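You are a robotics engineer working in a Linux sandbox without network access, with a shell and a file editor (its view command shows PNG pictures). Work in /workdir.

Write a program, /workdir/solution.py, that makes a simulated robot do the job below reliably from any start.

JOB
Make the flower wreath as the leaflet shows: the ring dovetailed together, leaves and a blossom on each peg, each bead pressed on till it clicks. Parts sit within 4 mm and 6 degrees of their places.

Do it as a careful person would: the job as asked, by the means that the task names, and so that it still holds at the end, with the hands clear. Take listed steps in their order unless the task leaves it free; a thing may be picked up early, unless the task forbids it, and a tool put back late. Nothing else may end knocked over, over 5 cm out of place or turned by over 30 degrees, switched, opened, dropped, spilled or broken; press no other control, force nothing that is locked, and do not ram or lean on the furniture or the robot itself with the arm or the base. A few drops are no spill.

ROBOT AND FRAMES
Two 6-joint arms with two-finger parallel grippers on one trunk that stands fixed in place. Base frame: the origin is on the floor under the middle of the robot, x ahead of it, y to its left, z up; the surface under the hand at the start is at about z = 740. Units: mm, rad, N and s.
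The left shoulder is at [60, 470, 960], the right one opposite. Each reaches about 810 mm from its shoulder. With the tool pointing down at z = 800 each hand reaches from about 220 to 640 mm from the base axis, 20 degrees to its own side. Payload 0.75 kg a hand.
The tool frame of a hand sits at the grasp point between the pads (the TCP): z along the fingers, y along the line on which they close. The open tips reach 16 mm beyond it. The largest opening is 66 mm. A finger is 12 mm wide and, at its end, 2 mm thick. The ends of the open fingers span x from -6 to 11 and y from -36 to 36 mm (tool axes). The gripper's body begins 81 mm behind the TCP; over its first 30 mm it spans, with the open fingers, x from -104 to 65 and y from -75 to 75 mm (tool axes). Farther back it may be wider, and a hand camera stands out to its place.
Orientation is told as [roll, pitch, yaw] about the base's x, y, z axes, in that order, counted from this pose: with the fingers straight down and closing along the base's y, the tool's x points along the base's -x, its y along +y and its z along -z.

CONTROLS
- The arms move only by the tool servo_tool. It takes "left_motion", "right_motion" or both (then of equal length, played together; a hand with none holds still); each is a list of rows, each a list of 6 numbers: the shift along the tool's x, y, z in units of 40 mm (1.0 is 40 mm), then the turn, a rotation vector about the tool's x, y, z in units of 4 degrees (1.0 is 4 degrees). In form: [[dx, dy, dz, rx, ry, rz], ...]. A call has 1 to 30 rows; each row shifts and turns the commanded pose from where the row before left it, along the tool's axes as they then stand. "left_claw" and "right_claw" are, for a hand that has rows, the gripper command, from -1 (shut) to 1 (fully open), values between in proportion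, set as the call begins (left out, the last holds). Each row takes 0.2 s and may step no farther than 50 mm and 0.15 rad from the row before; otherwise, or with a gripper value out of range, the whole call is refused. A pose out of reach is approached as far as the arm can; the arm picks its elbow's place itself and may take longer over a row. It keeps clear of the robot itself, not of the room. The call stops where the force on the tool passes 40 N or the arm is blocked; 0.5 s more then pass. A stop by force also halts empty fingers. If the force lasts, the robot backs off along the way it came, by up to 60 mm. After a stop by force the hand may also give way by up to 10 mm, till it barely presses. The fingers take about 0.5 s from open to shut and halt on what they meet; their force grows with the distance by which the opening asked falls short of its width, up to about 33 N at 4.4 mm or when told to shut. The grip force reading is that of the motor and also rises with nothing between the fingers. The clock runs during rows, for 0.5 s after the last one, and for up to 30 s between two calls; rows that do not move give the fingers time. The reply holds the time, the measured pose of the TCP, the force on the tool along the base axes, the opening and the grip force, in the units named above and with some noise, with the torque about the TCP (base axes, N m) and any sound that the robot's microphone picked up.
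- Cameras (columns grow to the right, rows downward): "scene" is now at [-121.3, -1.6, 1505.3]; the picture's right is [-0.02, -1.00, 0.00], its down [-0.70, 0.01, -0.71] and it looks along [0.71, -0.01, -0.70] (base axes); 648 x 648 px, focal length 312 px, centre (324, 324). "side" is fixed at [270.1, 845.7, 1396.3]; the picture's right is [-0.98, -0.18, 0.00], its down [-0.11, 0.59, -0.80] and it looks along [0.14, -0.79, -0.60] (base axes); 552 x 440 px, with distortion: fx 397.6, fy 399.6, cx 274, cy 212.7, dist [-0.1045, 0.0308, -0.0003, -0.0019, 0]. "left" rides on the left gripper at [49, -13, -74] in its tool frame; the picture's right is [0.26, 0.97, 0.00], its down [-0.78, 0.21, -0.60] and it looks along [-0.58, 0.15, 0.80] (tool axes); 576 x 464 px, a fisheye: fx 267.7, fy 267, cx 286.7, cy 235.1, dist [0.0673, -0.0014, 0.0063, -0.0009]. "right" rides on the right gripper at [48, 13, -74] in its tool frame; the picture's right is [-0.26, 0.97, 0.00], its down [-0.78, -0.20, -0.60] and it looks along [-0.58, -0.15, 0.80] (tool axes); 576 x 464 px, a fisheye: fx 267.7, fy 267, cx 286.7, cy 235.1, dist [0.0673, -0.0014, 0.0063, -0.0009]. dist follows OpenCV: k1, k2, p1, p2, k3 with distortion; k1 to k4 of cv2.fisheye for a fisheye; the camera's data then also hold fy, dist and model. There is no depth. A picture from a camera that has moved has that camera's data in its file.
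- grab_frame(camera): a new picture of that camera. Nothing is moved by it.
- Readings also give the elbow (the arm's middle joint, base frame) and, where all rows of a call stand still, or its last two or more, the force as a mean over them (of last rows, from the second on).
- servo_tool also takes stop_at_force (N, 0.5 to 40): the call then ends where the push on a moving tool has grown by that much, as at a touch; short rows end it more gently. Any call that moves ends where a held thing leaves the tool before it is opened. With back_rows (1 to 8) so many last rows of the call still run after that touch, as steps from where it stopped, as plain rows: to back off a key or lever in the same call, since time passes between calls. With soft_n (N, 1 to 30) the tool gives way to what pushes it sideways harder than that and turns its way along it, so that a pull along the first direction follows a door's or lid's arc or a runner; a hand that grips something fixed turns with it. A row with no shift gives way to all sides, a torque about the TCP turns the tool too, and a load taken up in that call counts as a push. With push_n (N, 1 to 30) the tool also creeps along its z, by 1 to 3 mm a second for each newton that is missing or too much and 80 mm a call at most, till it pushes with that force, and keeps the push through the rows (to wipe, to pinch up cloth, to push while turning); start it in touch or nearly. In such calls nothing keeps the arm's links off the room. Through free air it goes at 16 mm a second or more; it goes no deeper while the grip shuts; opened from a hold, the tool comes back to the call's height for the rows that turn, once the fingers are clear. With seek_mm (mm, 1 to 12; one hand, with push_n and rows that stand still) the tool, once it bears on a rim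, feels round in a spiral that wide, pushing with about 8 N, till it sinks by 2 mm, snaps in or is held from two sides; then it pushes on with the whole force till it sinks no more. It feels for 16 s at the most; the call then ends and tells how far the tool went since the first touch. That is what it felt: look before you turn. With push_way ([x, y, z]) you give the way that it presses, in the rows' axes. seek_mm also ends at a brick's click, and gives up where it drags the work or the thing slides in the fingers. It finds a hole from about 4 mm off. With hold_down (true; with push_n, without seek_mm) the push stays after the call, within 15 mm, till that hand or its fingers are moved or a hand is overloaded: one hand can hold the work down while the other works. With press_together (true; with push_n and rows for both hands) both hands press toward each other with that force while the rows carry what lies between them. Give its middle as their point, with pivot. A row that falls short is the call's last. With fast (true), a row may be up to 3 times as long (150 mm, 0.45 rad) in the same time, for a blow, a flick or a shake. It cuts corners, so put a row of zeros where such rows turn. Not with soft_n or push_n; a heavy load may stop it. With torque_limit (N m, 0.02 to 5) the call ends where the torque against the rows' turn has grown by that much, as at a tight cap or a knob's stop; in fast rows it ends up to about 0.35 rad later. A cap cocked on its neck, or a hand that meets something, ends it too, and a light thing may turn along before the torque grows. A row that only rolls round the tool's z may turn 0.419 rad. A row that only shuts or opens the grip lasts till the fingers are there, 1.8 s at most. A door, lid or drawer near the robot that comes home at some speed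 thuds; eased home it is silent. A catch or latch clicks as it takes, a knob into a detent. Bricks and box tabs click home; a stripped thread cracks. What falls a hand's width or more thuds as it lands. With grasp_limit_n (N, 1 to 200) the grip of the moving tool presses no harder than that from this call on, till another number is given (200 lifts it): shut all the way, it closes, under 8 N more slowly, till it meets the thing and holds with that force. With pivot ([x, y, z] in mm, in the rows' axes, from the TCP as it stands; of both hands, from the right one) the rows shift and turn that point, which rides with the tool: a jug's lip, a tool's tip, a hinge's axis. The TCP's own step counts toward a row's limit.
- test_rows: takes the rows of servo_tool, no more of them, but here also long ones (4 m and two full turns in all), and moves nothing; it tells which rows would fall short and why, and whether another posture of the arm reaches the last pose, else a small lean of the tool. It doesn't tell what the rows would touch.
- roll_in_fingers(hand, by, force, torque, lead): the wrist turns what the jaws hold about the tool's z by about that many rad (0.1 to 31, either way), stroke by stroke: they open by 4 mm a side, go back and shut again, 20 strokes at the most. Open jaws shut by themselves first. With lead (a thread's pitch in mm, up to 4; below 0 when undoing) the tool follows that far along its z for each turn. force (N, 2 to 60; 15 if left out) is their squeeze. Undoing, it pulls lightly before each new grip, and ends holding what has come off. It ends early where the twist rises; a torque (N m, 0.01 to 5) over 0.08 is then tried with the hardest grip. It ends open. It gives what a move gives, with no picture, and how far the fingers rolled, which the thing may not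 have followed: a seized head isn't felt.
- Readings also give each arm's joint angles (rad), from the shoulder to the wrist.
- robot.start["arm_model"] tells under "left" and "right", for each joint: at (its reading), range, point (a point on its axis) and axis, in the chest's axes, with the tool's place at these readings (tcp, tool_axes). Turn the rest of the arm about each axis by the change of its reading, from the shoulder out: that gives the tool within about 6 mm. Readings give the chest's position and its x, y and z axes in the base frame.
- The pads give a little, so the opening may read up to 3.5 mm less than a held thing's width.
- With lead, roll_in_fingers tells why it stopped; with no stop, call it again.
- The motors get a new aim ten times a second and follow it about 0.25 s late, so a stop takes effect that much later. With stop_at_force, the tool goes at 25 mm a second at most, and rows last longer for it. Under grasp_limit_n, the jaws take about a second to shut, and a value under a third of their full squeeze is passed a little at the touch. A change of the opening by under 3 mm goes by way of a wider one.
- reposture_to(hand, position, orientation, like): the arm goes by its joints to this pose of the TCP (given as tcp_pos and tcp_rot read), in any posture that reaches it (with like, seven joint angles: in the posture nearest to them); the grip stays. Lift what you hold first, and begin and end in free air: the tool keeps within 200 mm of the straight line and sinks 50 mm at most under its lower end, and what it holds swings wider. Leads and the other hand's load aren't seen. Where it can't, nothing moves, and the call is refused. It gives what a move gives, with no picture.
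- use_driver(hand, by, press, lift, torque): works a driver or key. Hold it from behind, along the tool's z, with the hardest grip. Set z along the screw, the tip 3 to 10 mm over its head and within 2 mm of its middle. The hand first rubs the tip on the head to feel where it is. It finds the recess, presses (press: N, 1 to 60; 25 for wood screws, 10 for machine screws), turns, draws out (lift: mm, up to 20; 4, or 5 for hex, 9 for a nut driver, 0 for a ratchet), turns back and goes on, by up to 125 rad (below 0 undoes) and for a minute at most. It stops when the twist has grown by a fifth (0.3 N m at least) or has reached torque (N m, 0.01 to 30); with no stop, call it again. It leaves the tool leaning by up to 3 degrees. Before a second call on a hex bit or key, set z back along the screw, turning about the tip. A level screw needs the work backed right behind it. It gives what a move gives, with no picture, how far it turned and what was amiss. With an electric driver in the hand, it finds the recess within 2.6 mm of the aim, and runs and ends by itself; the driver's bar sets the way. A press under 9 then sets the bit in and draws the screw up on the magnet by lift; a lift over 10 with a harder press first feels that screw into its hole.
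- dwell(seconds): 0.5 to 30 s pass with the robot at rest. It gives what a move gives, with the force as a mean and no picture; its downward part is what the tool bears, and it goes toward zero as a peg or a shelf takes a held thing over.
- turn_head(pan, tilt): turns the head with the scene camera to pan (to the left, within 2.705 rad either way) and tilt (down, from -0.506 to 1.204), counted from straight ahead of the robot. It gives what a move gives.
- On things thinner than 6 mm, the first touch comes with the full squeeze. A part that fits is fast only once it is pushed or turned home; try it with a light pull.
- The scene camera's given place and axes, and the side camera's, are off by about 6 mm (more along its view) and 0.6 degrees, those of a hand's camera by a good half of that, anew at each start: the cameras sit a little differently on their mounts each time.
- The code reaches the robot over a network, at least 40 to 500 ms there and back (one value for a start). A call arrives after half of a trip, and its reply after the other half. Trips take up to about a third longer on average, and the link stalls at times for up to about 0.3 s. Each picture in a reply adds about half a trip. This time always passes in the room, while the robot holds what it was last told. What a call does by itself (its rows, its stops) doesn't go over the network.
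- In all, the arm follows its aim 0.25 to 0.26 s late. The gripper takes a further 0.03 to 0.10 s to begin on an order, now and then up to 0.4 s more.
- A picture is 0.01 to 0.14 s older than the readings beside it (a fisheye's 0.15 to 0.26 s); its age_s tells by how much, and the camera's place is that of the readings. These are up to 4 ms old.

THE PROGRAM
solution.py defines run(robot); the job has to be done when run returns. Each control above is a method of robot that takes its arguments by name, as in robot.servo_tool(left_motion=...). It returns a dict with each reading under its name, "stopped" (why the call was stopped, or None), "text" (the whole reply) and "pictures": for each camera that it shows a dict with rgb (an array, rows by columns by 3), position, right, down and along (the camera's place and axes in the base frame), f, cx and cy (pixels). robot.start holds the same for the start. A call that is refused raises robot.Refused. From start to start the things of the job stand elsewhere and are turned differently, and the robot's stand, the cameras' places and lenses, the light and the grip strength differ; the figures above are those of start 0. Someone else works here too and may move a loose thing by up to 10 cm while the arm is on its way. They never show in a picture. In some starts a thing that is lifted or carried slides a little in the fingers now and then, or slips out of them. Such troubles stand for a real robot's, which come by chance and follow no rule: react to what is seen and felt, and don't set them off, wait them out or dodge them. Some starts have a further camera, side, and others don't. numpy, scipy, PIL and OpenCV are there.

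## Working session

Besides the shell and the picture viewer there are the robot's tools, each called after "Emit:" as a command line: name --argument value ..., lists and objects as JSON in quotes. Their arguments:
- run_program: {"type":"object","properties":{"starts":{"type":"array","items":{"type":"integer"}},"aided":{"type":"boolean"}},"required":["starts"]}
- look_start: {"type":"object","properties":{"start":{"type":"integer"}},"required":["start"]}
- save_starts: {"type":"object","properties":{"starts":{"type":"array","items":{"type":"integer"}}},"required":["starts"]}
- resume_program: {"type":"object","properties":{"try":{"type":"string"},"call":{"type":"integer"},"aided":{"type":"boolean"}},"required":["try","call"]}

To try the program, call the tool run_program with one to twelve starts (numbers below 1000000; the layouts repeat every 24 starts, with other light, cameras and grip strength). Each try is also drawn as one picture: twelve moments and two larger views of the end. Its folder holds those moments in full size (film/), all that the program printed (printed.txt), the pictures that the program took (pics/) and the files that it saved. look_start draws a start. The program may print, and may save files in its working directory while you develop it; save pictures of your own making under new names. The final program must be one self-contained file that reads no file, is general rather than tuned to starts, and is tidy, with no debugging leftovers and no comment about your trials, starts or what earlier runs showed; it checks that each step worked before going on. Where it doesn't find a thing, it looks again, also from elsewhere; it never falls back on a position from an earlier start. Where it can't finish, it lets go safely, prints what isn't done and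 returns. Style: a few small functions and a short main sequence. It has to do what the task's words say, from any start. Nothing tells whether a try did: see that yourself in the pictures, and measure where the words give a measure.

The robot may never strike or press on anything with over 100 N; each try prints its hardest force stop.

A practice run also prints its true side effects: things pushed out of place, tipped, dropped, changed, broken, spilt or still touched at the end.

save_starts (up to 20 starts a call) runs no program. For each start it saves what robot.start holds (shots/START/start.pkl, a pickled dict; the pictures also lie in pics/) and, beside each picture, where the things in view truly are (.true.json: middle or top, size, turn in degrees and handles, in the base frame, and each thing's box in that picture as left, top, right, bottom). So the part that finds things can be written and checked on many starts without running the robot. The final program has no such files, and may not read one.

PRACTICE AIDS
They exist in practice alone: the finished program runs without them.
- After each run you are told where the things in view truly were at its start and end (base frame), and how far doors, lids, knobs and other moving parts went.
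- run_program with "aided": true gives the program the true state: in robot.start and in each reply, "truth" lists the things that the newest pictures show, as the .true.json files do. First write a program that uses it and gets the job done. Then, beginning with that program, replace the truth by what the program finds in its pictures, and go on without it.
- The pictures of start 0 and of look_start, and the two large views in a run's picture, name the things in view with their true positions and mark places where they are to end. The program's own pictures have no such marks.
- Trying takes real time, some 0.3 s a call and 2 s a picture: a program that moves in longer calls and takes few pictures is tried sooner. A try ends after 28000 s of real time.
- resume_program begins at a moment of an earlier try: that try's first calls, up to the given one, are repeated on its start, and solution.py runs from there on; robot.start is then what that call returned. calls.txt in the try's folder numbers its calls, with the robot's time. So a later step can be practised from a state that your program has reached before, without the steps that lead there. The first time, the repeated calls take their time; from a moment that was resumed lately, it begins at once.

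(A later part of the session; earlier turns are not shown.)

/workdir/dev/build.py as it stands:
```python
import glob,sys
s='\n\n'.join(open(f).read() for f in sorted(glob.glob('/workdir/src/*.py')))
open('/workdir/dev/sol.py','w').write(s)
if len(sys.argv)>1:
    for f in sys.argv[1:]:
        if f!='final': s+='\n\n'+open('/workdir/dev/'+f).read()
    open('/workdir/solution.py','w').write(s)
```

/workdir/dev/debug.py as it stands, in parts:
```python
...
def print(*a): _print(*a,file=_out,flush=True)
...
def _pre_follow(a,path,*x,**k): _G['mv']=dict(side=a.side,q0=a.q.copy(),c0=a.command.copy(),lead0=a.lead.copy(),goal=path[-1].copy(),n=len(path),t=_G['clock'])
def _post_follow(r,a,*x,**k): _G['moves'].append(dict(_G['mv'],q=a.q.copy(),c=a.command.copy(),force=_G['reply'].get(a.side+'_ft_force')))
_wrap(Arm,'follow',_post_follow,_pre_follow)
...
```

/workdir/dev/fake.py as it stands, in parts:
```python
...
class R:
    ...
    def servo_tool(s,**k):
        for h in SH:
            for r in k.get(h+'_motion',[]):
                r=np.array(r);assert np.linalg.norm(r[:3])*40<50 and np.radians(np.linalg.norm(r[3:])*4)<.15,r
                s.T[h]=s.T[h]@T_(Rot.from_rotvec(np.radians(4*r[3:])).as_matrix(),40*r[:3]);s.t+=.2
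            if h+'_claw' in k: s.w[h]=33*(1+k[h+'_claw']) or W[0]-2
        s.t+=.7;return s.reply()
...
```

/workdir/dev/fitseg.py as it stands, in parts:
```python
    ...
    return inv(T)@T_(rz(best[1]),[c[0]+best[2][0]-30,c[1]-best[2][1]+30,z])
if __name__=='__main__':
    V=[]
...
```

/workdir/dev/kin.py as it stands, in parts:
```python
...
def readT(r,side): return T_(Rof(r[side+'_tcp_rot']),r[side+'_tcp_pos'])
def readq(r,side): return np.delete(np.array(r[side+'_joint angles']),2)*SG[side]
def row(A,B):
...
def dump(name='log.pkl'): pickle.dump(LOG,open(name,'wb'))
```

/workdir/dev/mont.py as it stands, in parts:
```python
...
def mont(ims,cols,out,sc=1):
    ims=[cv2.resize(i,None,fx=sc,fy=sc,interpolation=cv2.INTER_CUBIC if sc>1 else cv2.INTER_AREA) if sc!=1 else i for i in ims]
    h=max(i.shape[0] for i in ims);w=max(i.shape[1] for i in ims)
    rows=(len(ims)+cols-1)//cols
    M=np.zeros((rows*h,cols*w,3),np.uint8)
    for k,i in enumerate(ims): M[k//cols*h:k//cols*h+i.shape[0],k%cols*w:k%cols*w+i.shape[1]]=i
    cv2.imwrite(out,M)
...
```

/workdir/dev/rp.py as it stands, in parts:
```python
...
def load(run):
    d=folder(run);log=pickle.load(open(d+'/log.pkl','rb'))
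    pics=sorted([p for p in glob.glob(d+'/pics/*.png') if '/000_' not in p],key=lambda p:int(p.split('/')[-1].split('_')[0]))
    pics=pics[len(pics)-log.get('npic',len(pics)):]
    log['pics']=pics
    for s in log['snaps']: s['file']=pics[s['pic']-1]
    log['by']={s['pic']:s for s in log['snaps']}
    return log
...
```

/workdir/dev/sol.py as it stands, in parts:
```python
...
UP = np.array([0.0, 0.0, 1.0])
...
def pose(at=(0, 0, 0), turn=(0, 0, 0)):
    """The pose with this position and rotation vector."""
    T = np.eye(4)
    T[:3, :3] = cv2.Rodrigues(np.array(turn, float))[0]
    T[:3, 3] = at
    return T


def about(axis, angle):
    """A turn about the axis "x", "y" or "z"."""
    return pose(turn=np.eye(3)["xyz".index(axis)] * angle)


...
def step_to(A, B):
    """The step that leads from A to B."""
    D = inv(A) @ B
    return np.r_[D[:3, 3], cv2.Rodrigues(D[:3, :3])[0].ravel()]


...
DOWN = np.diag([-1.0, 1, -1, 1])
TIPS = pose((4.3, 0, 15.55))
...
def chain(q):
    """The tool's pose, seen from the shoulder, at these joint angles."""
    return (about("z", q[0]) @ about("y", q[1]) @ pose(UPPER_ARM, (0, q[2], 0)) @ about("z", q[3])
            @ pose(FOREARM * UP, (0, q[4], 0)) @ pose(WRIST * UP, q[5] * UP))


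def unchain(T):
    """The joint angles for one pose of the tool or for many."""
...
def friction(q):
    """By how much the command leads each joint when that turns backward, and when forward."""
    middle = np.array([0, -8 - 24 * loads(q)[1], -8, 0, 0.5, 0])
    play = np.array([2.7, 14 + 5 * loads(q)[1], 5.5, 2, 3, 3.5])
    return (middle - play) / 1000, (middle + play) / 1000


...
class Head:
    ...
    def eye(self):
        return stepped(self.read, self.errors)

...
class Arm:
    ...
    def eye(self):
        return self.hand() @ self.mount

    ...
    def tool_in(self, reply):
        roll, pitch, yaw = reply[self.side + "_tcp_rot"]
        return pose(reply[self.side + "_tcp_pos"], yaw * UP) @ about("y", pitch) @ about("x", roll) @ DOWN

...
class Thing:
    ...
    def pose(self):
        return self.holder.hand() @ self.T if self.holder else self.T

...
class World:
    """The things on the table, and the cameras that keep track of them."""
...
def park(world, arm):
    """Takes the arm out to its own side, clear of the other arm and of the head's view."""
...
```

View /workdir/runs/014_start3/film.png

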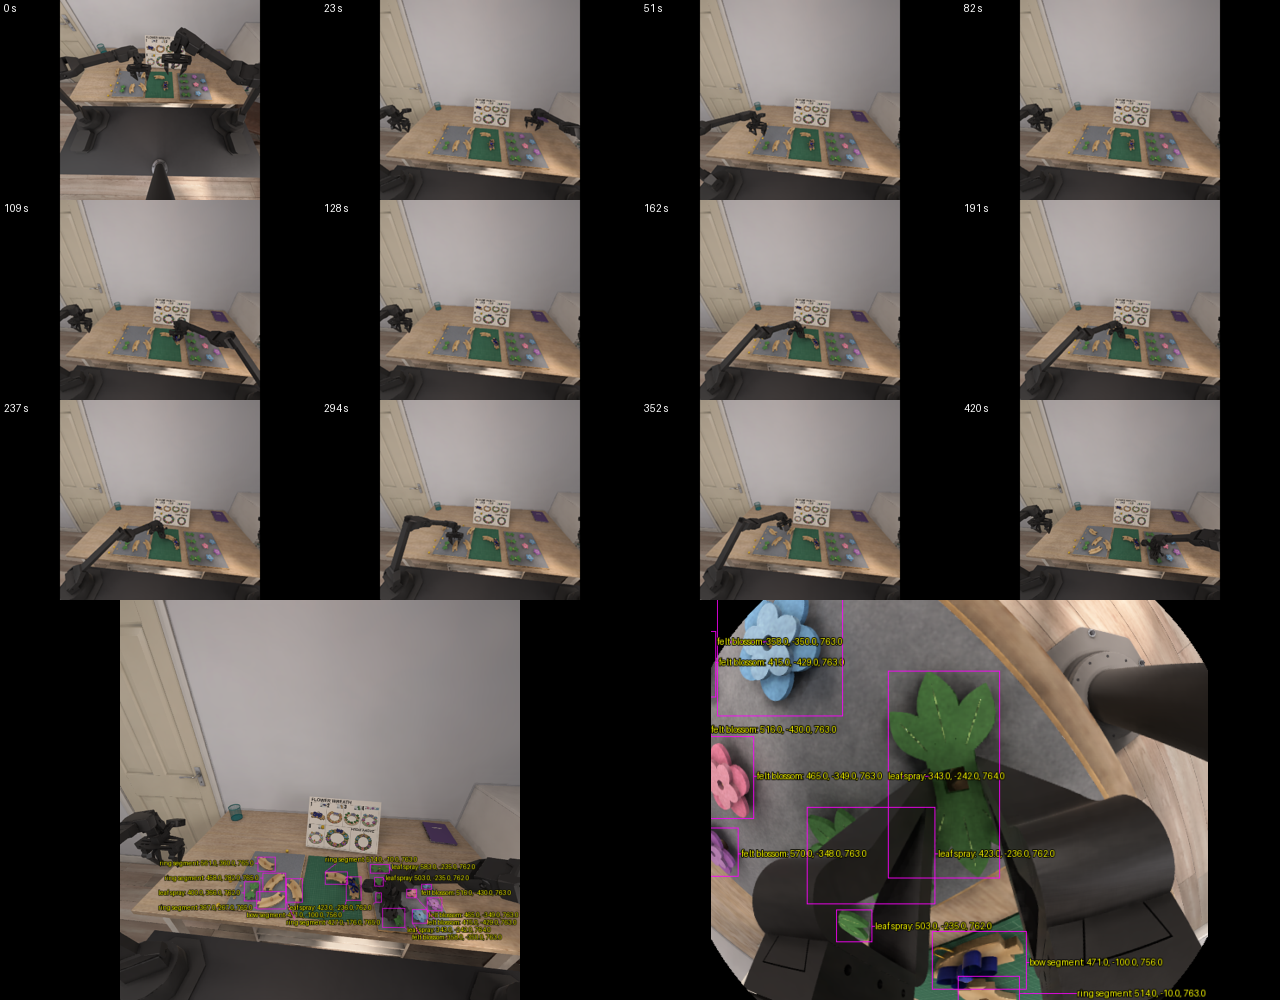

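```bash
cd /workdir && cat > dev/mv.py <<'E'
"""mv.py RUN t0 t1: moves in (radial, tangential, up) mm and joint leads in mrad"""
from rp import *
log=load(sys.argv[1]);t0,t1=map(float,sys.argv[2:4])
def P(q): return (chain(q)@TIPS)[:3,3]
def g(a,n=1): return ' '.join(('%5.1f' if n else '%4.0f')%x for x in a)
for m in log['moves']:
    if t0<=m['t']<=t1:
        R=about('z',-m['q'][0])[:3,:3]
        print('%4.0f n%d want'%(m['t'],m['n']),g(R@(P(m['goal'])-P(m['q0']))),'| miss',g(R@(P(m['q'])-P(m['goal']))),'| dq',g(1e3*(m['goal']-m['q0']),0),'| got',g(1e3*(m['q']-m['q0']),0),'| lead',g(1e3*(m['c']-m['q']),0))
        q=m['q']
print(q,P(q),np.array(friction(q))*1e3)
E
python3 dev/mv.py 14_0 85 100;python3 dev/mv.py 14_3 152 200
```

```text
  87 n3 want   0.7   0.1 -39.9 | miss  -3.3   0.3 -19.5 | dq    2   64   15   11  -83  -21 | got    4  102   -4    4  -78   -3 | lead   -2   -2   -8    5   -4   -8
  89 n1 want   5.2   1.4  11.8 | miss  -1.9   3.1 -10.5 | dq    2  -16   -0    1  -10  -10 | got    6    9  -20    4    4  -15 | lead    4  -17  -10   -6   -5    8
  90 n2 want   2.0  -3.0   8.5 | miss   0.3  -0.8  -1.8 | dq   -3  -21   18   -2  -16    4 | got   -3  -19   22   -4  -27    9 | lead   -1  -56   -3   -8   -1   10
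  91 n1 want  -0.3   0.9  -1.8 | miss  -0.3  -0.3   1.5 | dq    0    5   -6    4    5   -7 | got   -0   -1    2    5    1   -8 | lead   -1  -13  -22   -5    9    4
  92 n1 want   0.3   0.3  -1.6 | miss   0.9  -1.0   3.7 | dq    1    6   -8   -1    3    1 | got    0    0   -8   -8    5    3 | lead   -0   -7  -22   -2    7    1
  93 n1 want  -0.9   1.0  -2.8 | miss   0.9  -0.7   2.2 | dq    0    4    0    6    0   -2 | got    1    2   -3   -2    3    3 | lead   -1   -5  -18   10    5  -10
  94 n1 want  -0.9   0.7  -2.5 | miss  -0.0   2.0  -0.9 | dq   -1    3    3    9   -3   -5 | got   -0    3    7   23   -8  -19 | lead   -1   -6  -10   -4    7    4
  95 n1 want   0.1  -2.0  -0.6 | miss  -1.8   0.5  -0.8 | dq   -0    2   -4  -14    3   13 | got    0    3   -8  -17   17   18 | lead   -2   -7  -18   -4   -1    6
  96 n1 want   1.8  -0.5   5.4 | miss  -1.0  -0.3  -5.3 | dq   -1  -10    5    1   -7   -1 | got   -1   -3    9    1  -15   -2 | lead   -2  -51  -11    0    1    0
  97 n2 want   1.1   0.4  -4.7 | miss   1.3  -0.7   6.4 | dq   -0   13   -8    5   -6   -6 | got   -1   -1    0    4  -12   -7 | lead   -2    0  -31    1    7    1
[-0.99  1.06  0.9   0.23  0.68  2.62] [ 395.01 -548.69 -204.29] [[ -2.7  -49.58 -13.5   -2.    -2.5   -3.5 ]
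 [  2.7  -12.07  -2.5    2.     3.5    3.5 ]]
 153 n5 want  -1.3 -38.7  41.8 | miss   0.7   1.3   1.4 | dq  -54  -57  -31    3   90   29 | got  -54  -61  -27    9   84   28 | lead   -2  -17   -9   -5    2    3
 156 n3 want  -1.7  -0.8 -42.7 | miss  -2.9   1.9 -15.1 | dq    4   65   23  -44  -79   78 | got   10  101   -1  -52  -63   84 | lead    0  -11    5   -1   -7   -1
 158 n3 want   4.6   2.3  13.7 | miss  -0.4   0.2  -2.0 | dq  -27    7  -87  142   77 -137 | got  -26   10  -87  138   76 -135 | lead   -4  -16  -14    6    5   -5
 160 n1 want   0.2  -0.1  -1.6 | miss   1.6   0.1   3.4 | dq   -1    2    1    2   -5    3 | got   -1    2  -11    7    3    0 | lead   -3  -15   -2    1   -9    5
 161 n1 want  -1.6  -0.1  -2.7 | miss   2.1   0.3   2.3 | dq    1   -1   12   -5   -7    2 | got   -0   -1    3    1   -6    2 | lead    2  -53   17   -9  -16    5
 162 n1 want  -2.1  -0.3  -2.5 | miss  -1.3   0.1  -2.1 | dq    1   -0    8   -6   -1    1 | got   -0   -1   17   -2   -7   -0 | lead    4  -52    8  -13  -10    6
 162 n1 want   1.3  -0.0   5.3 | miss  -1.7  -0.5  -3.2 | dq    1   -4   -9   -3   11   -1 | got    1   -6    6   -8   -0   -1 | lead    4  -52  -18   -8    7   -1
 163 n1 want   1.6   0.4  -1.0 | miss   4.9  -0.8   8.7 | dq    0    9  -15    3    4    3 | got    0    7  -37   -0   13    7 | lead    4  -12   -7   -1   -2    2
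 165 n2 want  -4.9   0.9  -4.9 | miss  -0.6   1.3  -2.2 | dq    0   -5   23    5   -3   -6 | got    1   -1   22    7   -2  -12 | lead    2  -53    4   -3   -8    0
 166 n1 want   0.6  -1.4  -1.5 | miss  -0.3   0.2  -0.0 | dq   -1    3    0   -4   -6    8 | got   -1   -1    9   -7  -13   13 | lead   -3  -12   -4   -4   -1    3
 167 n2 want   0.2  -0.3  -4.9 | miss   0.7  -0.4   2.7 | dq   -1   13  -10    1   -1   -1 | got   -1   10  -13    2    3   -1 | lead   -2   -9  -12   -5   -5    4
 169 n1 want   0.1   0.2   8.0 | miss   0.3   1.3  -4.6 | dq    0  -14    1    3   12   -5 | got    3   -1  -10    0   14   -1 | lead   -1  -56   -9   -0    5   -5
 171 n1 want   3.8   2.1  -0.4 | miss   2.5   1.1   8.2 | dq    1   39  -82   18   55   -5 | got    4   29  -87   13   60   -3 | lead    1   -6  -21    5    9   -7
 172 n1 want  -2.6  -0.9  -4.8 | miss   0.2   0.1   0.6 | dq   -3    3    7    6   -1   -3 | got   -3    6   -0    8    6   -7 | lead   -4   -8   -3    3    2   -3
 173 n1 want  -0.2  -0.1  -2.9 | miss  -1.5   0.1  -2.6 | dq    0    2    7   -3  -10    5 | got    0   10   -2   -0    1    5 | lead   -4  -16    6   -3  -15    4
 174 n1 want   1.5  -0.0   5.4 | miss  -0.3  -0.7  -3.1 | dq    0  -13   10   -1   -7   -2 | got   -2  -14   24   -1  -24   -6 | lead   -2  -52   -8   -4    2    1
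 175 n2 want   0.1   0.5  -5.9 | miss   1.1  -0.9   4.3 | dq    2   17  -15   -4    3   10 | got    0   12  -18   -2    6   10 | lead    3   -9  -16   -6    4    8
 177 n1 want   0.1   0.2   8.0 | miss  -1.9   1.7  -6.7 | dq    0  -14    1    3   13   -5 | got    3    3  -15    3   26   -1 | lead    4  -23   -8   -4    2   -0
 179 n1 want   4.5   1.5  -0.2 | miss  -2.5   1.5  -8.8 | dq   -1   32  -67   16   33   -9 | got    4   50  -75    9   39  -11 | lead    2    0  -18    4    6    1
 180 n3 want   2.4  -1.2  13.0 | miss  -4.5   0.8 -11.5 | dq   -4  -26   10    8    1   -1 | got   -4   -7    5   15    9   -4 | lead   -3  -57   -2   -3   -3    4
 182 n3 want   4.5  -0.8  11.5 | miss   0.6  -1.3   0.1 | dq    0  -19    5   -7   -8    3 | got   -2  -16   -1   -5   -7    8 | lead   -1  -59    5  -10  -11    5
 183 n1 want  -0.7   1.3  -3.0 | miss   0.8  -1.6   2.4 | dq    3    2    6   -3   -6   -4 | got    0   -4   11   -4  -11   -7 | lead    5  -16   -0   -9   -6    2
 184 n1 want  -0.8   1.7  -2.4 | miss  -2.9  -0.5 -10.7 | dq    2    6   -4    1    4    3 | got    3   22   -4   -3    0    6 | lead    4    5  -12   -1    4    7
 185 n3 want   2.9   0.6  13.5 | miss  -4.1   0.7 -13.5 | dq   -0  -22   -1    5    9   -4 | got    2    1   -3    1   10   -4 | lead    2  -55   -9    3    3   -0
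 187 n3 want   4.1  -0.7  13.5 | miss  -2.4   2.3  -2.9 | dq   -2  -22    3    4   -1    0 | got    0  -23   12    8    0    2 | lead   -0  -53   -8   -2    2   -2
 188 n1 want   2.4  -2.3  -1.6 | miss   2.0   0.5   4.2 | dq   -2    8   -9   -5   -8    1 | got   -0    4  -11  -10   -9    4 | lead   -3  -11  -16   -1   -2   -5
 189 n1 want  -2.0  -0.5  -2.4 | miss   0.2  -0.4   0.7 | dq   -2    2    3    5    4   -4 | got   -3    0    3    7    4  -15 | lead   -1   -9   -6    1    5   -1
 190 n2 want  -0.3   0.3  -7.1 | miss  -0.1  -1.3   0.7 | dq    1   13   -1   -4   -9   14 | got    0   14   -7   -7   -3   17 | lead   -1  -11  -10   -1   -8    3
 192 n1 want   0.1   0.1   8.0 | miss   0.4   2.0  -8.0 | dq    0  -14    1    2   12   -4 | got    4    4   -9   -1    6    3 | lead   -1  -24  -11    6   11   -9
 194 n4 want   3.0   4.7   7.0 | miss  -2.5  -0.7   0.7 | dq  -22  197 -444  119  296 -116 | got  -18   59 -163   96  138  -88 | lead   -7  125 -294   25  162  -32
 196 n1 want   2.3   1.2  -0.6 | miss  -2.7  -1.3   0.5 | dq   -3  138 -281   22  159  -30 | got   -1   -4    9    1   -4   -1 | lead   -5  129 -303   23  167  -32
 197 n1 want   2.7   1.3  -0.7 | miss  -2.8  -1.3   0.5 | dq   -3  142 -290   21  163  -29 | got    0   -1    3   -0   -2    0 | lead   -5  131 -306   23  169  -33
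 198 n1 want   2.8   1.3  -0.5 | miss  -3.0  -1.3   0.1 | dq   -3  144 -293   21  165  -29 | got    0   -1    4   -2   -3    1 | lead   -6  132 -311   25  172  -34
 199 n1 want   3.0   1.3  -0.2 | miss  -3.1  -1.3  -0.0 | dq   -3  145 -297   23  168  -31 | got   -0    2   -4    1    3   -1 | lead   -5  130 -307   23  168  -33
 200 n1 want   3.1   1.3  -0.2 | miss  -3.2  -1.3  -0.1 | dq   -3  143 -293   21  165  -30 | got   -0   -0    2   -0   -1    0 | lead   -5  131 -308   23  169  -33
[-0.72  1.23  0.49 -0.13  1.18 -2.53] [ 474.59 -451.04 -207.44] [[ -2.7 -50.7 -13.5  -2.   -2.5  -3.5]
 [  2.7 -12.8  -2.5   2.    3.5   3.5]]
```

```bash
cd /workdir && cat dev/exp_fric.py dev/fitfric.py; ls runs | tr '\n' ' '; for r in 009 010 011 012; do tail -n 25 runs/${r}_start*/solution.py | tail -n 22 | cut -c1-220; echo ----; done 2>/dev/null | head -90
```

```text
import pickle
def run(robot):
    A={h:Arm(robot,h) for h in('left','right')}
    def put(h,T):
        A[h].last=robot.reposture_to(hand=h,position=T[:3,3].tolist(),orientation=Rot.from_matrix(T[:3,:3]@R0).as_euler('xyz').tolist(),like=np.insert(ik(h,T)*SG[h],2,0).tolist());A[h].last=robot.dwell(seconds=.6)
    put('left',T_(R0,(330,250,1000)))
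    put('right',T_(R0,(330,-90,850)))
    put('left',T_(rz(1.57)@ry(.7)@rz(3.14)@R0,(330,70,930)));A['left'].snap()
    put('left',T_(R0,(330,250,1000)))
    put('right',T_(rz(1.57)@R0,(330,-130,850)))
    put('left',T_(rz(1.57)@ry(.7)@rz(3.14)@R0,(330,70,930)));A['left'].snap()
    put('left',T_(R0,(330,400,1000)))
    for y in(-250,-140):
        put('right',T_(ry(-.75)@R0,(560,y,880)))
        put('right',T_(ry(-.75)@R0,(690,y,830)));A['right'].snap()
        put('right',T_(ry(-.75)@R0,(560,y,880)))
    dump()
from kin import *
np.set_printoptions(precision=1,suppress=True,linewidth=200)
def jac(h,q):
    A=fk(h,q);return np.array([np.r_[(B[:3,3]-A[:3,3])/1000,Rot.from_matrix(B[:3,:3]@A[:3,:3].T).as_rotvec()] for B in [fk(h,q+1e-5*e) for e in np.eye(6)]]).T/1e-5
X=[];Y=[];G=[]
W=np.diag([1/.8]*3+[1/4.]*3)
for s in(8,9,34):
  o=pickle.load(open(f'/workdir/runs/009_start{s}/log.pkl','rb'))
  for h in('left','right'):
    for e in o:
        if e['tag'] not in('minus','plus','step'): continue
        q=ik(h,readT(e['r'],h));J=jac(h,q);lag=1e3*(ik(h,e['cmd'][h])-q);sg=-1 if e['tag']=='minus' else 1
        load=J[2]*2
        el=-(300*np.sin(q[1])+59.55*np.cos(q[1]))/500;wr=-300*np.sin(q[1]+q[2])/500
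        load[1]=el*1.4+wr*.6+.3*load[4];load[2]=wr+.5*load[4]
        F=np.c_[np.eye(6)*sg,np.diag(load)[:,1:5],np.diag(abs(load))[:,1:5]*sg,np.eye(6)[:,[1,1,2,4]]*[1,wr,1,1]]
        X.append(W@J@F);Y.append(W@J@lag);G.append((s,h,sg))
X=np.array(X);Y=np.array(Y)
for n in(14,18):
    w=np.linalg.lstsq(X.reshape(-1,18)[:,:n],Y.ravel(),rcond=None)[0];print('f',w[:6],'sag',w[6:10],'mu',w[10:14],w[14:]);R=(Y-X[...,:n]@w)@np.linalg.inv(W);print(R.std(0))
for g in sorted(set(G)): m=[x==g for x in G];print(g,R[m].mean(0),R[m].std(0))
003_start0 004_start0 004_start1 004_start2 004_start3 005_start0 005_start24 005_start48 006_start0 006_start24 006_start48 007_start14 007_start18 007_start28 007_start4 007_start7 008_start0 008_start1 008_start2 008_start3 008_start5 008_start6 009_start34 009_start8 009_start9 010_start34 011_start34 012_start0 013_start0 013_start1 013_start3 014_start0 014_start1 014_start3         for k in range(0,n,30):
            a={}
            for h in P:
                a[h+'_motion']=[]
                for T in P[h][k:k+30]:
                    a[h+'_motion'].append(row(cmd[h],T));cmd[h]=T
            r=robot.servo_tool(**a)
            if r['stopped'] or 'reach' in r['text']: print(tag,r['text'][:200],[np.round(ik(h,cmd[h]),2) for h in P])
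        out.append(dict(tag=tag,cmd=dict(cmd),r=r))
    for k in range(16):
        P={}
        for h,s in(('left',1),('right',-1)):
            while True:
                T=T_(rz(rng.uniform(-3,3))@ry(rng.uniform(-.8,.8))@R0,(rng.uniform(300,620),s*rng.uniform(170,620),rng.uniform(850,880)))
                q=ik(h,T)
                if q[2]>.42 and .45<q[4]<2 and abs(q[5])<2.6 and (k%2 or q[2]<.8): break
            Q[h]=q;P[h]=between(h,cmd[h],T,45,.13)+[T]
        play(P,'arrive')
        A=np.array([15,15,25,20,20,20])*1e-3;B=-np.array([15,70,35,20,20,20])*1e-3
        for tag,d in [('pre',A),('minus',B),('plus',A)]+[('step',A+.001534*i) for i in(1,2,3)]+[('hold',A+.001534*3)]:
            play({h:[fk(h,Q[h]+d)]*(2 if tag in('minus','plus') else 1) if tag not in('minus','plus') else between(h,cmd[h],fk(h,Q[h]+d),25)+[fk(h,Q[h]+d)] for h in Q},tag)
    pickle.dump(out,open('log.pkl','wb'))
----
            a[h+'_motion']=[]
            for d in steps:
                T=cmd[h]@T_(Rot.from_rotvec(np.array(d[3:])*1e-3).as_matrix(),d[:3])
                a[h+'_motion'].append([float(x) for x in np.r_[np.array(d[:3])/40,np.degrees(np.array(d[3:])*1e-3)/4]]);cmd[h]=T
        r=robot.servo_tool(**a)
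        out.append(dict(tag=tag,cmd=dict(cmd),r=r))
    Z=[0]*6
    play('down',[[0,0,15,0,0,0]]*4)
    for i in range(5): play('zero',[Z])
    for i in range(6): play('tiny',[[0,0,.01,0,0,0]])
    for i in range(5): play('roll30',[[0,0,0,0,0,30]])
    for i in range(8): play('roll1.5',[[0,0,0,0,0,1.534]])
    for i in range(8): play('z.3',[[0,0,.3,0,0,0]])
    for i in range(6): play('z1.5',[[0,0,1.5,0,0,0]]);play('zero',[Z])
    for i in range(4): play('z.3x5',[[0,0,.3,0,0,0]]*5+[Z])
    play('y10',[[0,10,0,0,0,0],Z])
    for i in range(8): play('y.3',[[0,.3,0,0,0,0]])
    for i in range(5): play('y1.5',[[0,1.5,0,0,0,0],Z])
    play('x10',[[10,0,0,0,0,0],Z])
    for i in range(8): play('x.3',[[.3,0,0,0,0,0]])
    for i in range(10): play('j5',[[.3064,0,0,0,1.534,0]])
    pickle.dump(out,open('log.pkl','wb'))
----
    def play(tag,steps):
        for h in cmd:
            for d in steps:
                cmd[h]=cmd[h]@T_(Rot.from_rotvec(np.array(d[3:])*1e-3).as_matrix(),d[:3])
            try: r=robot.reposture_to(hand=h,position=cmd[h][:3,3].tolist(),orientation=Rot.from_matrix(cmd[h][:3,:3]@R0).as_euler('xyz').tolist(),like=np.insert(ik(h,cmd[h])*SG[h],2,0).tolist())
            except robot.Refused as e: print(tag,h,cmd[h][2,3],e);r=robot.dwell(seconds=.5)
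        out.append(dict(tag=tag,cmd=dict(cmd),r=r))
    Z=[0]*6
    play('go',[Z])
    play('down',[[0,0,15,0,0,0]]*4)
    for i in range(3): play('zero',[Z])
    for i in range(2): play('roll30',[[0,0,0,0,0,30]])
    for i in range(8): play('roll1.5',[[0,0,0,0,0,1.534]])
    for i in range(6): play('z.3',[[0,0,.3,0,0,0]])
    for i in range(8): play('z1.5',[[0,0,1.5,0,0,0]])
    play('y10',[[0,10,0,0,0,0],Z])
    for i in range(6): play('y.3',[[0,.3,0,0,0,0]])
    play('x10',[[10,0,0,0,0,0],Z])
    for i in range(6): play('x.3',[[.3,0,0,0,0,0]])
    for i in range(10): play('j5',[[.3064,0,0,0,1.534,0]])
    for i in range(4): play('z8',[[0,0,8,0,0,0]])
    pickle.dump(out,open('log.pkl','wb'))
----
        return s.last
    def go(s,T,hold=0,step=40,**kw): return s.play(between(s.side,s.cmd,T,step)+[T]*hold,**kw)
    def snap(s,tag=''):
        r=s.robot.grab_frame(camera=s.side); LOG.append(dict(kind='pic',tag=tag,side=s.side,pic=r['pictures'][s.side],r=s.last,truth=r.get('truth'),cmd=s.cmd.copy())); return r
def dump(name='log.pkl'): pickle.dump(LOG,open(name,'wb'))
import pickle
def run(robot):
    A={h:Arm(robot,h) for h in('left','right')}
    def put(h,T):
        A[h].last=robot.reposture_to(hand=h,position=T[:3,3].tolist(),orientation=Rot.from_matrix(T[:3,:3]@R0).as_euler('xyz').tolist(),like=np.insert(ik(h,T)*SG[h],2,0).tolist());A[h].last=robot.dwell(seconds=.6)
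    put('left',T_(R0,(330,250,1000)))
    put('right',T_(R0,(330,-90,850)))
    put('left',T_(rz(1.57)@ry(.7)@rz(3.14)@R0,(330,70,930)));A['left'].snap()
    put('left',T_(R0,(330,250,1000)))
    put('right',T_(rz(1.57)@R0,(330,-130,850)))
    put('left',T_(rz(1.57)@ry(.7)@rz(3.14)@R0,(330,70,930)));A['left'].snap()
    put('left',T_(R0,(330,400,1000)))
    for y in(-250,-140):
        put('right',T_(ry(-.75)@R0,(560,y,880)))
        put('right',T_(ry(-.75)@R0,(690,y,830)));A['right'].snap()
        put('right',T_(ry(-.75)@R0,(560,y,880)))
```

```bash
cd /workdir && cat > dev/exp_ik.py <<'E'
import pickle
def run(robot):
    w=World(robot);rng=np.random.default_rng(int(robot.start['left_tcp_pos'][0]*10));out=[]
    for a in w.arms: park(w,a)
    def play(P,tag):
        k={}
        for a,p in zip(w.arms,P):
            poses=[chain(q) for q in [a.command,*p]]
            k[a.side+'_motion']=[(step_to(x,y)/np.repeat([40,radians(4)],3)).tolist() for x,y in zip(poses,poses[1:])];a.command=p[-1]
        r=robot.servo_tool(**k)
        if r['stopped'] or 'reach' in r['text']: print(tag,r['text'][:100])
        out.append(dict(tag=tag,rows=P,clock=r['clock'],q=[unchain(inv(a.shoulder)@a.tool_in(r)) for a in w.arms],j=[r[a.side+'_joint angles'] for a in w.arms],f=[r[a.side+'_ft_force'] for a in w.arms]))
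    out.append(dict(tag='start',rows=[[a.command] for a in w.arms],q=[a.q for a in w.arms],clock=0))
    for e in (.6,.85,1.1,1.5):
        Q=[]
        for a in w.arms:
            while True:
                T=pose((rng.uniform(350,600),a.sign*rng.uniform(120,500),rng.uniform(880,900)),rng.uniform(-3,3)*UP)@about('y',rng.uniform(-.6,.6))@DOWN
                q=unchain(inv(a.shoulder)@T)
                if abs(q[2]-e)<.07 and .55<q[4]<1.8 and abs(q[5])<2.5: break
            Q.append(q)
        P=[np.linspace(a.command,q,31)[1:] for a,q in zip(w.arms,Q)]
        play([list(p) for p in P],'go');play([[q] for q in Q],'hold')
        A=np.array([15,45,40,25,25,25])*1e-3;v=np.ones((2,6))
        for i in range(130):
            P=[]
            for n,(a,q) in enumerate(zip(w.arms,Q)):
                d=a.command-q;v[n]=np.where(abs(d)>A,-np.sign(d),v[n]*np.where(rng.random(6)<.06,-1,1))
                on=rng.random(6)<rng.choice([.25,.6,1])
                P.append([a.command+v[n]*on*rng.random(6)*np.array([4,14,12,8,8,8])*1e-3*rng.choice([.4,1,2])])
            play(P,'step')
    pickle.dump(out,open('log.pkl','wb'))
E
python3 dev/build.py exp_ik.py
```

```text
(no output)
```

Emit:
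run_program --starts '[3,8]' --aided true

```text
start 3: the program ran to its end; ended at 546 s after 532 calls; force stops 0; side effects: none; picture: runs/015_start3/film.png
truly, at the start (base frame, mm): bow segment middle [457.0, -40.0, 756.0], turned -3.0 degrees; ring segment middle [565.0, 16.0, 758.0], turned -93.0 degrees; leaf spray middle [583.0, -235.0, 762.0], turned -90.0 degrees; felt blossom middle [517.0, -430.0, 763.0], turned -67.0 degrees; ring segment middle [595.0, 174.0, 765.0], turned -22.0 degrees; leaf spray middle [503.0, -235.0, 762.0], turned -90.0 degrees; felt blossom middle [571.0, -349.0, 763.0], turned -44.0 degrees; ring segment middle [634.0, 480.0, 761.0], turned 7.0 degrees; leaf spray middle [424.0, -236.0, 762.0], turned -90.0 degrees; felt blossom middle [465.0, -349.0, 763.0], turned -21.0 degrees; ring segment middle [427.0, 176.0, 765.0], turned -143.0 degrees; leaf spray middle [344.0, -237.0, 762.0], turned -90.0 degrees; felt blossom middle [415.0, -429.0, 763.0], turned 2.0 degrees; ring segment middle [409.0, 278.0, 765.0], turned 0.0 degrees; leaf spray middle [400.0, 366.0, 762.0], turned 0.0 degrees; felt blossom middle [358.0, -350.0, 763.0], turned 25.0 degrees
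truly, at the end (base frame, mm): bow segment middle [457.0, -40.0, 756.0], turned -3.0 degrees; ring segment middle [565.0, 16.0, 758.0], turned -93.0 degrees; leaf spray middle [583.0, -235.0, 762.0], turned -90.0 degrees; felt blossom middle [517.0, -430.0, 763.0], turned -67.0 degrees; ring segment middle [595.0, 174.0, 765.0], turned -22.0 degrees; leaf spray middle [503.0, -235.0, 762.0], turned -90.0 degrees; felt blossom middle [571.0, -349.0, 763.0], turned -44.0 degrees; ring segment middle [634.0, 480.0, 761.0], turned 7.0 degrees; leaf spray middle [424.0, -236.0, 762.0], turned -90.0 degrees; felt blossom middle [465.0, -349.0, 763.0], turned -21.0 degrees; ring segment middle [427.0, 176.0, 765.0], turned -143.0 degrees; leaf spray middle [344.0, -237.0, 762.0], turned -90.0 degrees; felt blossom middle [415.0, -429.0, 763.0], turned 2.0 degrees; ring segment middle [409.0, 278.0, 765.0], turned 0.0 degrees; leaf spray middle [400.0, 366.0, 762.0], turned 0.0 degrees; felt blossom middle [358.0, -350.0, 763.0], turned 25.0 degrees

start 8: the program ran to its end; ended at 453 s after 532 calls; force stops 0; side effects: none; picture: runs/015_start8/film.png
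truly, at the start (base frame, mm): bow segment middle [432.0, -103.0, 756.0], turned -118.0 degrees; ring segment middle [575.0, 87.0, 762.0], turned -172.0 degrees; leaf spray middle [645.0, -277.0, 762.0], turned -86.0 degrees; felt blossom middle [592.0, -475.0, 763.0], turned -63.0 degrees; ring segment middle [448.0, 12.0, 758.0], turned -5.0 degrees; leaf spray middle [565.0, -283.0, 762.0], turned -86.0 degrees; felt blossom middle [640.0, -391.0, 763.0], turned -40.0 degrees; ring segment middle [737.0, 315.0, 762.0], turned -176.0 degrees; leaf spray middle [486.0, -289.0, 762.0], turned -86.0 degrees; felt blossom middle [535.0, -399.0, 763.0], turned -17.0 degrees; ring segment middle [405.0, 131.0, 765.0], turned 6.0 degrees; leaf spray middle [406.0, -295.0, 762.0], turned -86.0 degrees; felt blossom middle [490.0, -482.0, 763.0], turned 6.0 degrees; ring segment middle [614.0, 219.0, 765.0], turned -150.0 degrees; leaf spray middle [450.0, 316.0, 762.0], turned 0.0 degrees; felt blossom middle [429.0, -407.0, 763.0], turned 29.0 degrees
truly, at the end (base frame, mm): bow segment middle [432.0, -103.0, 756.0], turned -118.0 degrees; ring segment middle [575.0, 87.0, 762.0], turned -172.0 degrees; leaf spray middle [645.0, -277.0, 762.0], turned -86.0 degrees; felt blossom middle [592.0, -475.0, 763.0], turned -63.0 degrees; ring segment middle [448.0, 12.0, 758.0], turned -5.0 degrees; leaf spray middle [565.0, -283.0, 762.0], turned -86.0 degrees; felt blossom middle [640.0, -391.0, 763.0], turned -40.0 degrees; ring segment middle [737.0, 315.0, 762.0], turned -176.0 degrees; leaf spray middle [486.0, -289.0, 762.0], turned -86.0 degrees; felt blossom middle [535.0, -399.0, 763.0], turned -17.0 degrees; ring segment middle [405.0, 131.0, 765.0], turned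 6.0 degrees; leaf spray middle [406.0, -295.0, 762.0], turned -86.0 degrees; felt blossom middle [490.0, -482.0, 763.0], turned 6.0 degrees; ring segment middle [614.0, 219.0, 765.0], turned -150.0 degrees; leaf spray middle [450.0, 316.0, 762.0], turned 0.0 degrees; felt blossom middle [429.0, -407.0, 763.0], turned 29.0 degrees
```

```bash
cd /workdir && cat > dev/plot.py <<'E'
import cv2,numpy as np,os
def plot(panels,cols=1,W=1400,H=190):
    from mont import mont
    ims=[]
    for P in panels:
        im=np.full((H,W,3),255,np.uint8);lo=min(np.min(p) for p in P);hi=max(np.max(p) for p in P)+1e-9
        for p,c in zip(P,[(255,0,0),(0,0,255),(0,160,0),(0,0,0)]):
            xy=np.c_[np.linspace(30,W-5,len(p)),H-5-(np.array(p)-lo)/(hi-lo)*(H-10)]
            cv2.polylines(im,[np.int32(xy*16)],False,c,1,cv2.LINE_AA,4)
        cv2.putText(im,'%.1f'%hi,(0,12),0,.4,0);cv2.putText(im,'%.1f'%lo,(0,H-4),0,.4,0);im[-1]=0;ims.append(im)
    if os.path.exists('/workdir/tmp/m.png'): os.remove('/workdir/tmp/m.png')
    mont(ims,cols,'/workdir/tmp/m.png')
E
cat > dev/ikdata.py <<'E'
from rp import *
D=[]
for s in (3,8):
    o=pickle.load(open(f'/workdir/runs/015_start{s}/log.pkl','rb'))[1:]
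    for b in range(4):
        e=o[132*b:132*b+132]
        for n in range(2):
            sg=-1 if n==0 else 1
            D.append(dict(c=np.array([x['rows'][n][-1] for x in e]),q=np.array([x['q'][n] for x in e]),j=np.delete(np.array([x['j'][n] for x in e]),2,1)*(sg,1,1,sg,1,sg),t=np.array([x['clock'] for x in e]),f=np.array([x['f'][n] for x in e])))
E
cat > dev/a.py <<'E'
from ikdata import *
from plot import plot
for d in D: print(d['c'][0],((d['j']-d['q'])*1e3).mean(0).round(1),((d['j']-d['q'])*1e3).std(0).round(1))
d=D[2];plot([[(d['c'][:,k]-d['c'][0,k])*1e3,(d['q'][:,k]-d['c'][0,k])*1e3] for k in range(6)])
E
python3 dev/a.py
```

```text
[-0.4   0.96  0.63 -0.38  1.48  1.42] [-0.1  0.   0.   0.7  0.1  0.6] [0.7 1.3 2.5 0.9 1.7 0.9]
[ 0.66  0.98  0.53 -0.08  1.65  1.88] [-0.4 -0.4  0.9  0.7 -0.6 -0.9] [0.6 1.9 3.4 0.8 2.2 0.8]
[-0.49  0.81  0.89  0.05  1.4  -0.92] [ 0.2  0.1 -0.4 -0.4  0.8  0.9] [0.6 0.9 1.6 0.9 1.3 0.9]
[ 0.31  0.79  0.9  -0.03  1.53 -0.37] [ 0.1  0.5 -0.6 -0.3  1.  -0.8] [0.6 0.9 1.6 0.8 1.3 0.9]
[-0.41  0.7   1.15 -0.23  1.54  2.41] [-0.1 -0.2  0.3  0.5 -0.8  0.8] [0.7 0.9 1.1 0.8 1.2 0.7]
[0.64 0.67 1.15 0.27 1.42 1.19] [-0.1  0.  -0.2  0.7  0.2 -1.1] [0.6 1.  1.4 0.8 1.4 0.8]
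[-0.07  0.47  1.48 -0.01  1.22 -0.34] [ 0.   0.4 -0.5 -0.3  1.1  1. ] [0.7 0.8 1.  0.9 1.1 0.9]
[ 0.12  0.46  1.54 -0.32  1.13  1.58] [-0.3  0.1 -0.1  0.9  0.2 -1.3] [0.7 0.8 1.1 0.8 1.1 1.1]
[-0.4   0.98  0.54  0.08  1.73  0.63] [-0.2  0.7 -1.2  0.6  1.3  0.9] [0.6 1.7 2.9 0.7 1.9 0.8]
[ 0.66  0.96  0.58 -0.11  1.71  2.35] [-0.2 -0.6  1.1  0.6 -1.1 -0.9] [0.5 1.4 2.6 0.8 1.8 0.9]
[-0.08  0.8   0.91 -0.23  1.68 -0.74] [ 0.1  0.1 -0.2 -0.4  0.5  0.8] [0.7 1.  1.6 0.8 1.3 0.8]
[ 0.69  0.78  0.9  -0.01  1.49 -0.33] [ 0.   0.4 -0.6 -0.   1.1 -0.7] [0.7 0.9 1.4 0.8 1.2 0.9]
[-0.01  0.67  1.16  0.11  1.53  0.46] [ 0.   0.4 -0.5  0.4  1.   0.8] [0.7 0.8 1.  0.8 1.1 0.8]
[ 0.62  0.75  1.03 -0.44  1.25 -1.77] [ 0.1 -0.   0.3 -1.  -0.3 -0.4] [0.6 1.  1.5 0.9 1.3 0.9]
[-0.37  0.49  1.44 -0.23  1.11 -1.97] [ 0.1  0.1  0.4 -0.9 -0.3  1.4] [0.6 0.8 1.1 1.  1.2 1. ]
[ 0.25  0.49  1.49  0.27  1.31 -2.14] [ 0.4 -0.2  0.2 -0.7 -0.4 -0.6] [0.6 0.8 0.9 0.9 1.1 0.9]
```

View /workdir/tmp/m.png

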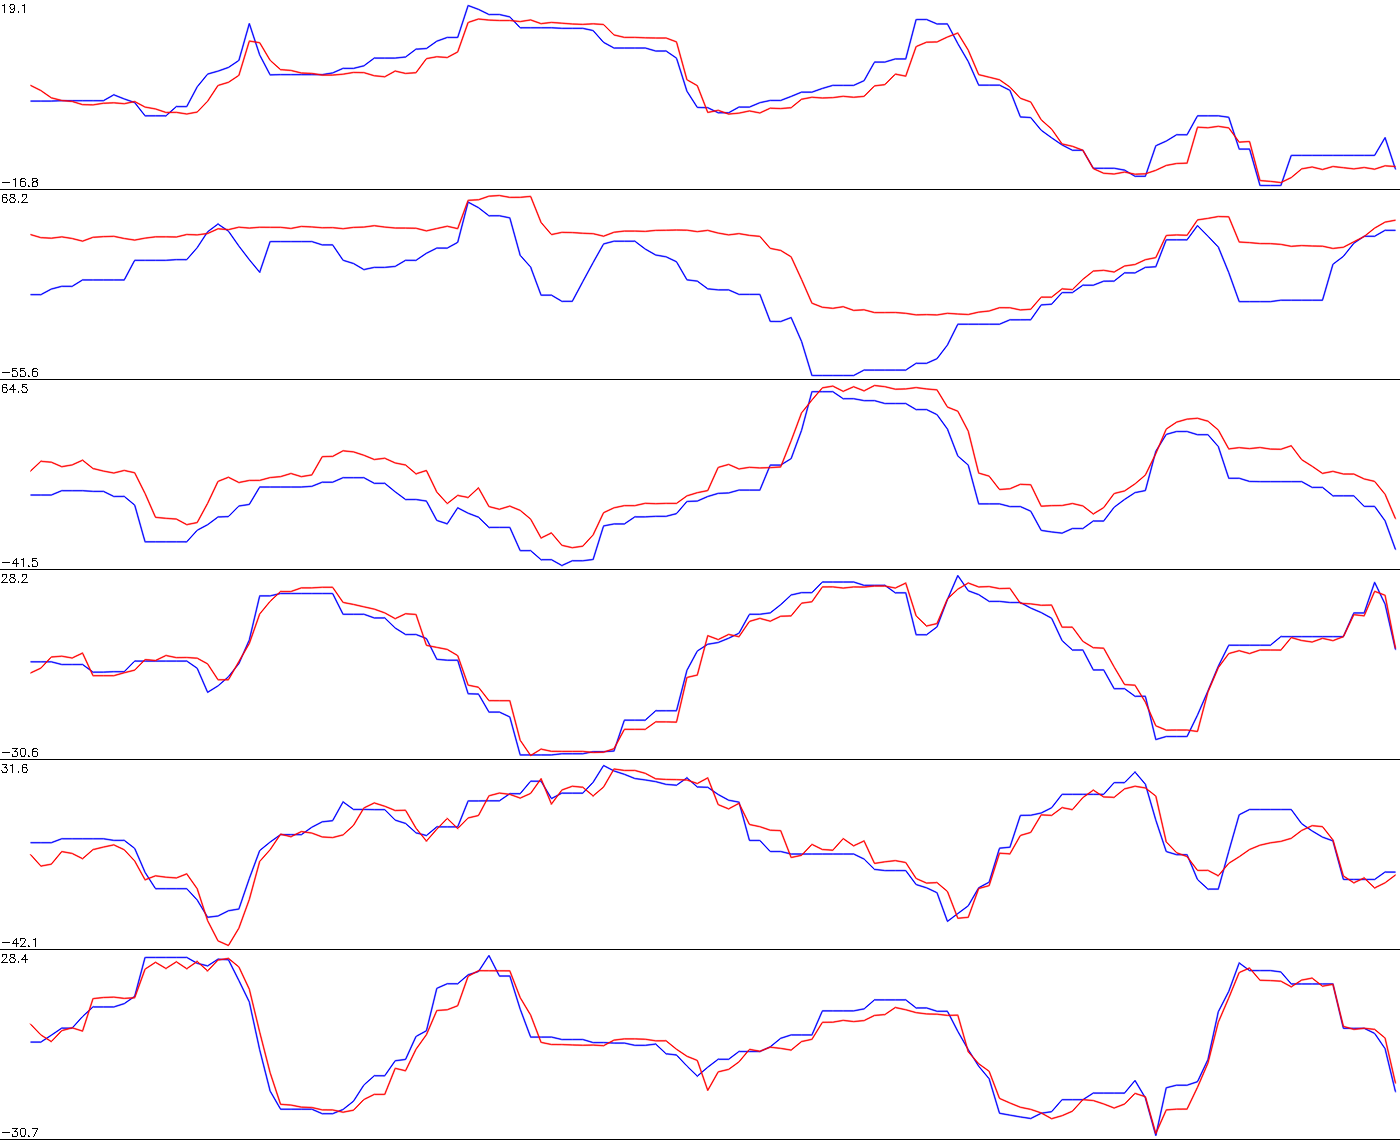

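```bash
cd /workdir && cat >> dev/ikdata.py <<'E'
def jac(q):
    A=chain(q);return np.array([step_to(A,chain(q+1e-4*e)) for e in np.eye(6)]).T/1e-4/np.repeat([1000,1],3)[:,None]
C=np.array([d['c'] for d in D])*1e3;J=np.array([[jac(c) for c in d['c']] for d in D])
Q=[]
for d in D:
    j=d['j']-(d['j']-d['q']).mean(0);A=np.diag(1/np.repeat([.1,.6],3))@jac(d['c'][0]);I=A.T@A
    Q.append((j+(d['q']-j)@(inv(I+np.eye(6)/.55**2)@I).T)*1e3)
Q=np.array(Q)
def edges(A):
    """fits dead band edges per series and joint; gives one-step residuals"""
    a,q0,q1=A[:,8:],Q[:,7:-1],Q[:,8:];L=a-q1
    lo,hi=np.percentile(L,8,axis=1,keepdims=True),np.percentile(L,92,axis=1,keepdims=True)
    for _ in range(6):
        m=a-q0>hi;hi=((L*m).sum(1,keepdims=True)+hi*.01)/(m.sum(1,keepdims=True)+.01)
        m=a-q0<lo;lo=((L*m).sum(1,keepdims=True)+lo*.01)/(m.sum(1,keepdims=True)+.01)
    return q1-np.clip(q0,a-hi,a-lo),lo[:,0],hi[:,0]
E
cat > dev/fitik.py <<'E'
from ikdata import *
def aims(w,lam,tp,tr,sub=1,minit=0,maxit=60):
    W=np.repeat([1,w],3)[:,None];Jw=J*W;K=np.swapaxes(Jw,-1,-2)@inv(Jw@np.swapaxes(Jw,-1,-2)+lam**2*np.eye(6))@Jw
    a=C[:,0].copy();out=[a.copy()]
    for i in range(1,C.shape[1]):
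        for s in range(1,sub+1):
            c=C[:,i-1]+(C[:,i]-C[:,i-1])*s/sub
            for it in range(maxit):
                e=(J[:,i]@(c-a)[...,None])[...,0];go=(norm(e[:,:3],axis=1)>tp)|(norm(e[:,3:],axis=1)>tr)|(it<minit)
                if not go.any(): break
                a+=(K[:,i]@(c-a)[...,None])[...,0]*go[:,None]
        out.append(a.copy())
    return np.stack(out,1)
def cost(A):
    r=edges(A)[0];return np.sqrt(np.minimum(r**2,50).mean((0,1)))
if __name__=='__main__':
    print('exact',cost(C));R=[]
    for p in itertools.product((.1,.2,.3,.5),(.01,.03,.06,.1),(.3,.5,1),(5,10,20),(1,2)):
        c=cost(aims(*p));R.append((norm(c),p,c))
    for r in sorted(R,key=lambda r:r[0])[:12]: print(r)
E
time python3 dev/fitik.py
```

```text
exact [0.8  1.83 3.35 1.73 3.15 2.09]
(np.float64(5.6954340863295885), (0.2, 0.01, 0.5, 5, 2), array([0.79, 1.83, 3.35, 1.73, 3.14, 2.09]))
(np.float64(5.695584239098713), (0.1, 0.01, 0.5, 5, 2), array([0.79, 1.83, 3.35, 1.73, 3.14, 2.09]))
(np.float64(5.695901076528049), (0.3, 0.01, 0.5, 5, 2), array([0.79, 1.83, 3.35, 1.73, 3.14, 2.09]))
(np.float64(5.696021279695637), (0.5, 0.01, 0.5, 5, 2), array([0.79, 1.83, 3.35, 1.73, 3.14, 2.09]))
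(np.float64(5.697480526275071), (0.3, 0.01, 0.3, 5, 2), array([0.8 , 1.83, 3.35, 1.73, 3.15, 2.09]))
(np.float64(5.697524943571975), (0.2, 0.01, 0.3, 5, 2), array([0.8 , 1.83, 3.35, 1.73, 3.15, 2.09]))
(np.float64(5.697619514214499), (0.1, 0.01, 0.3, 5, 2), array([0.8 , 1.83, 3.35, 1.73, 3.14, 2.09]))
(np.float64(5.697709752453546), (0.5, 0.01, 0.3, 5, 2), array([0.8 , 1.83, 3.35, 1.73, 3.15, 2.09]))
(np.float64(5.698647988797608), (0.5, 0.01, 0.5, 5, 1), array([0.79, 1.83, 3.35, 1.73, 3.14, 2.09]))
(np.float64(5.698730469091213), (0.5, 0.01, 1, 5, 1), array([0.79, 1.84, 3.34, 1.74, 3.14, 2.1 ]))
(np.float64(5.699177042363022), (0.2, 0.01, 0.5, 5, 1), array([0.79, 1.83, 3.35, 1.73, 3.14, 2.09]))
(np.float64(5.699501518052552), (0.3, 0.01, 1, 5, 1), array([0.79, 1.84, 3.35, 1.74, 3.14, 2.1 ]))
real	0m5.273s
user	0m5.294s
sys	0m0.048s
```

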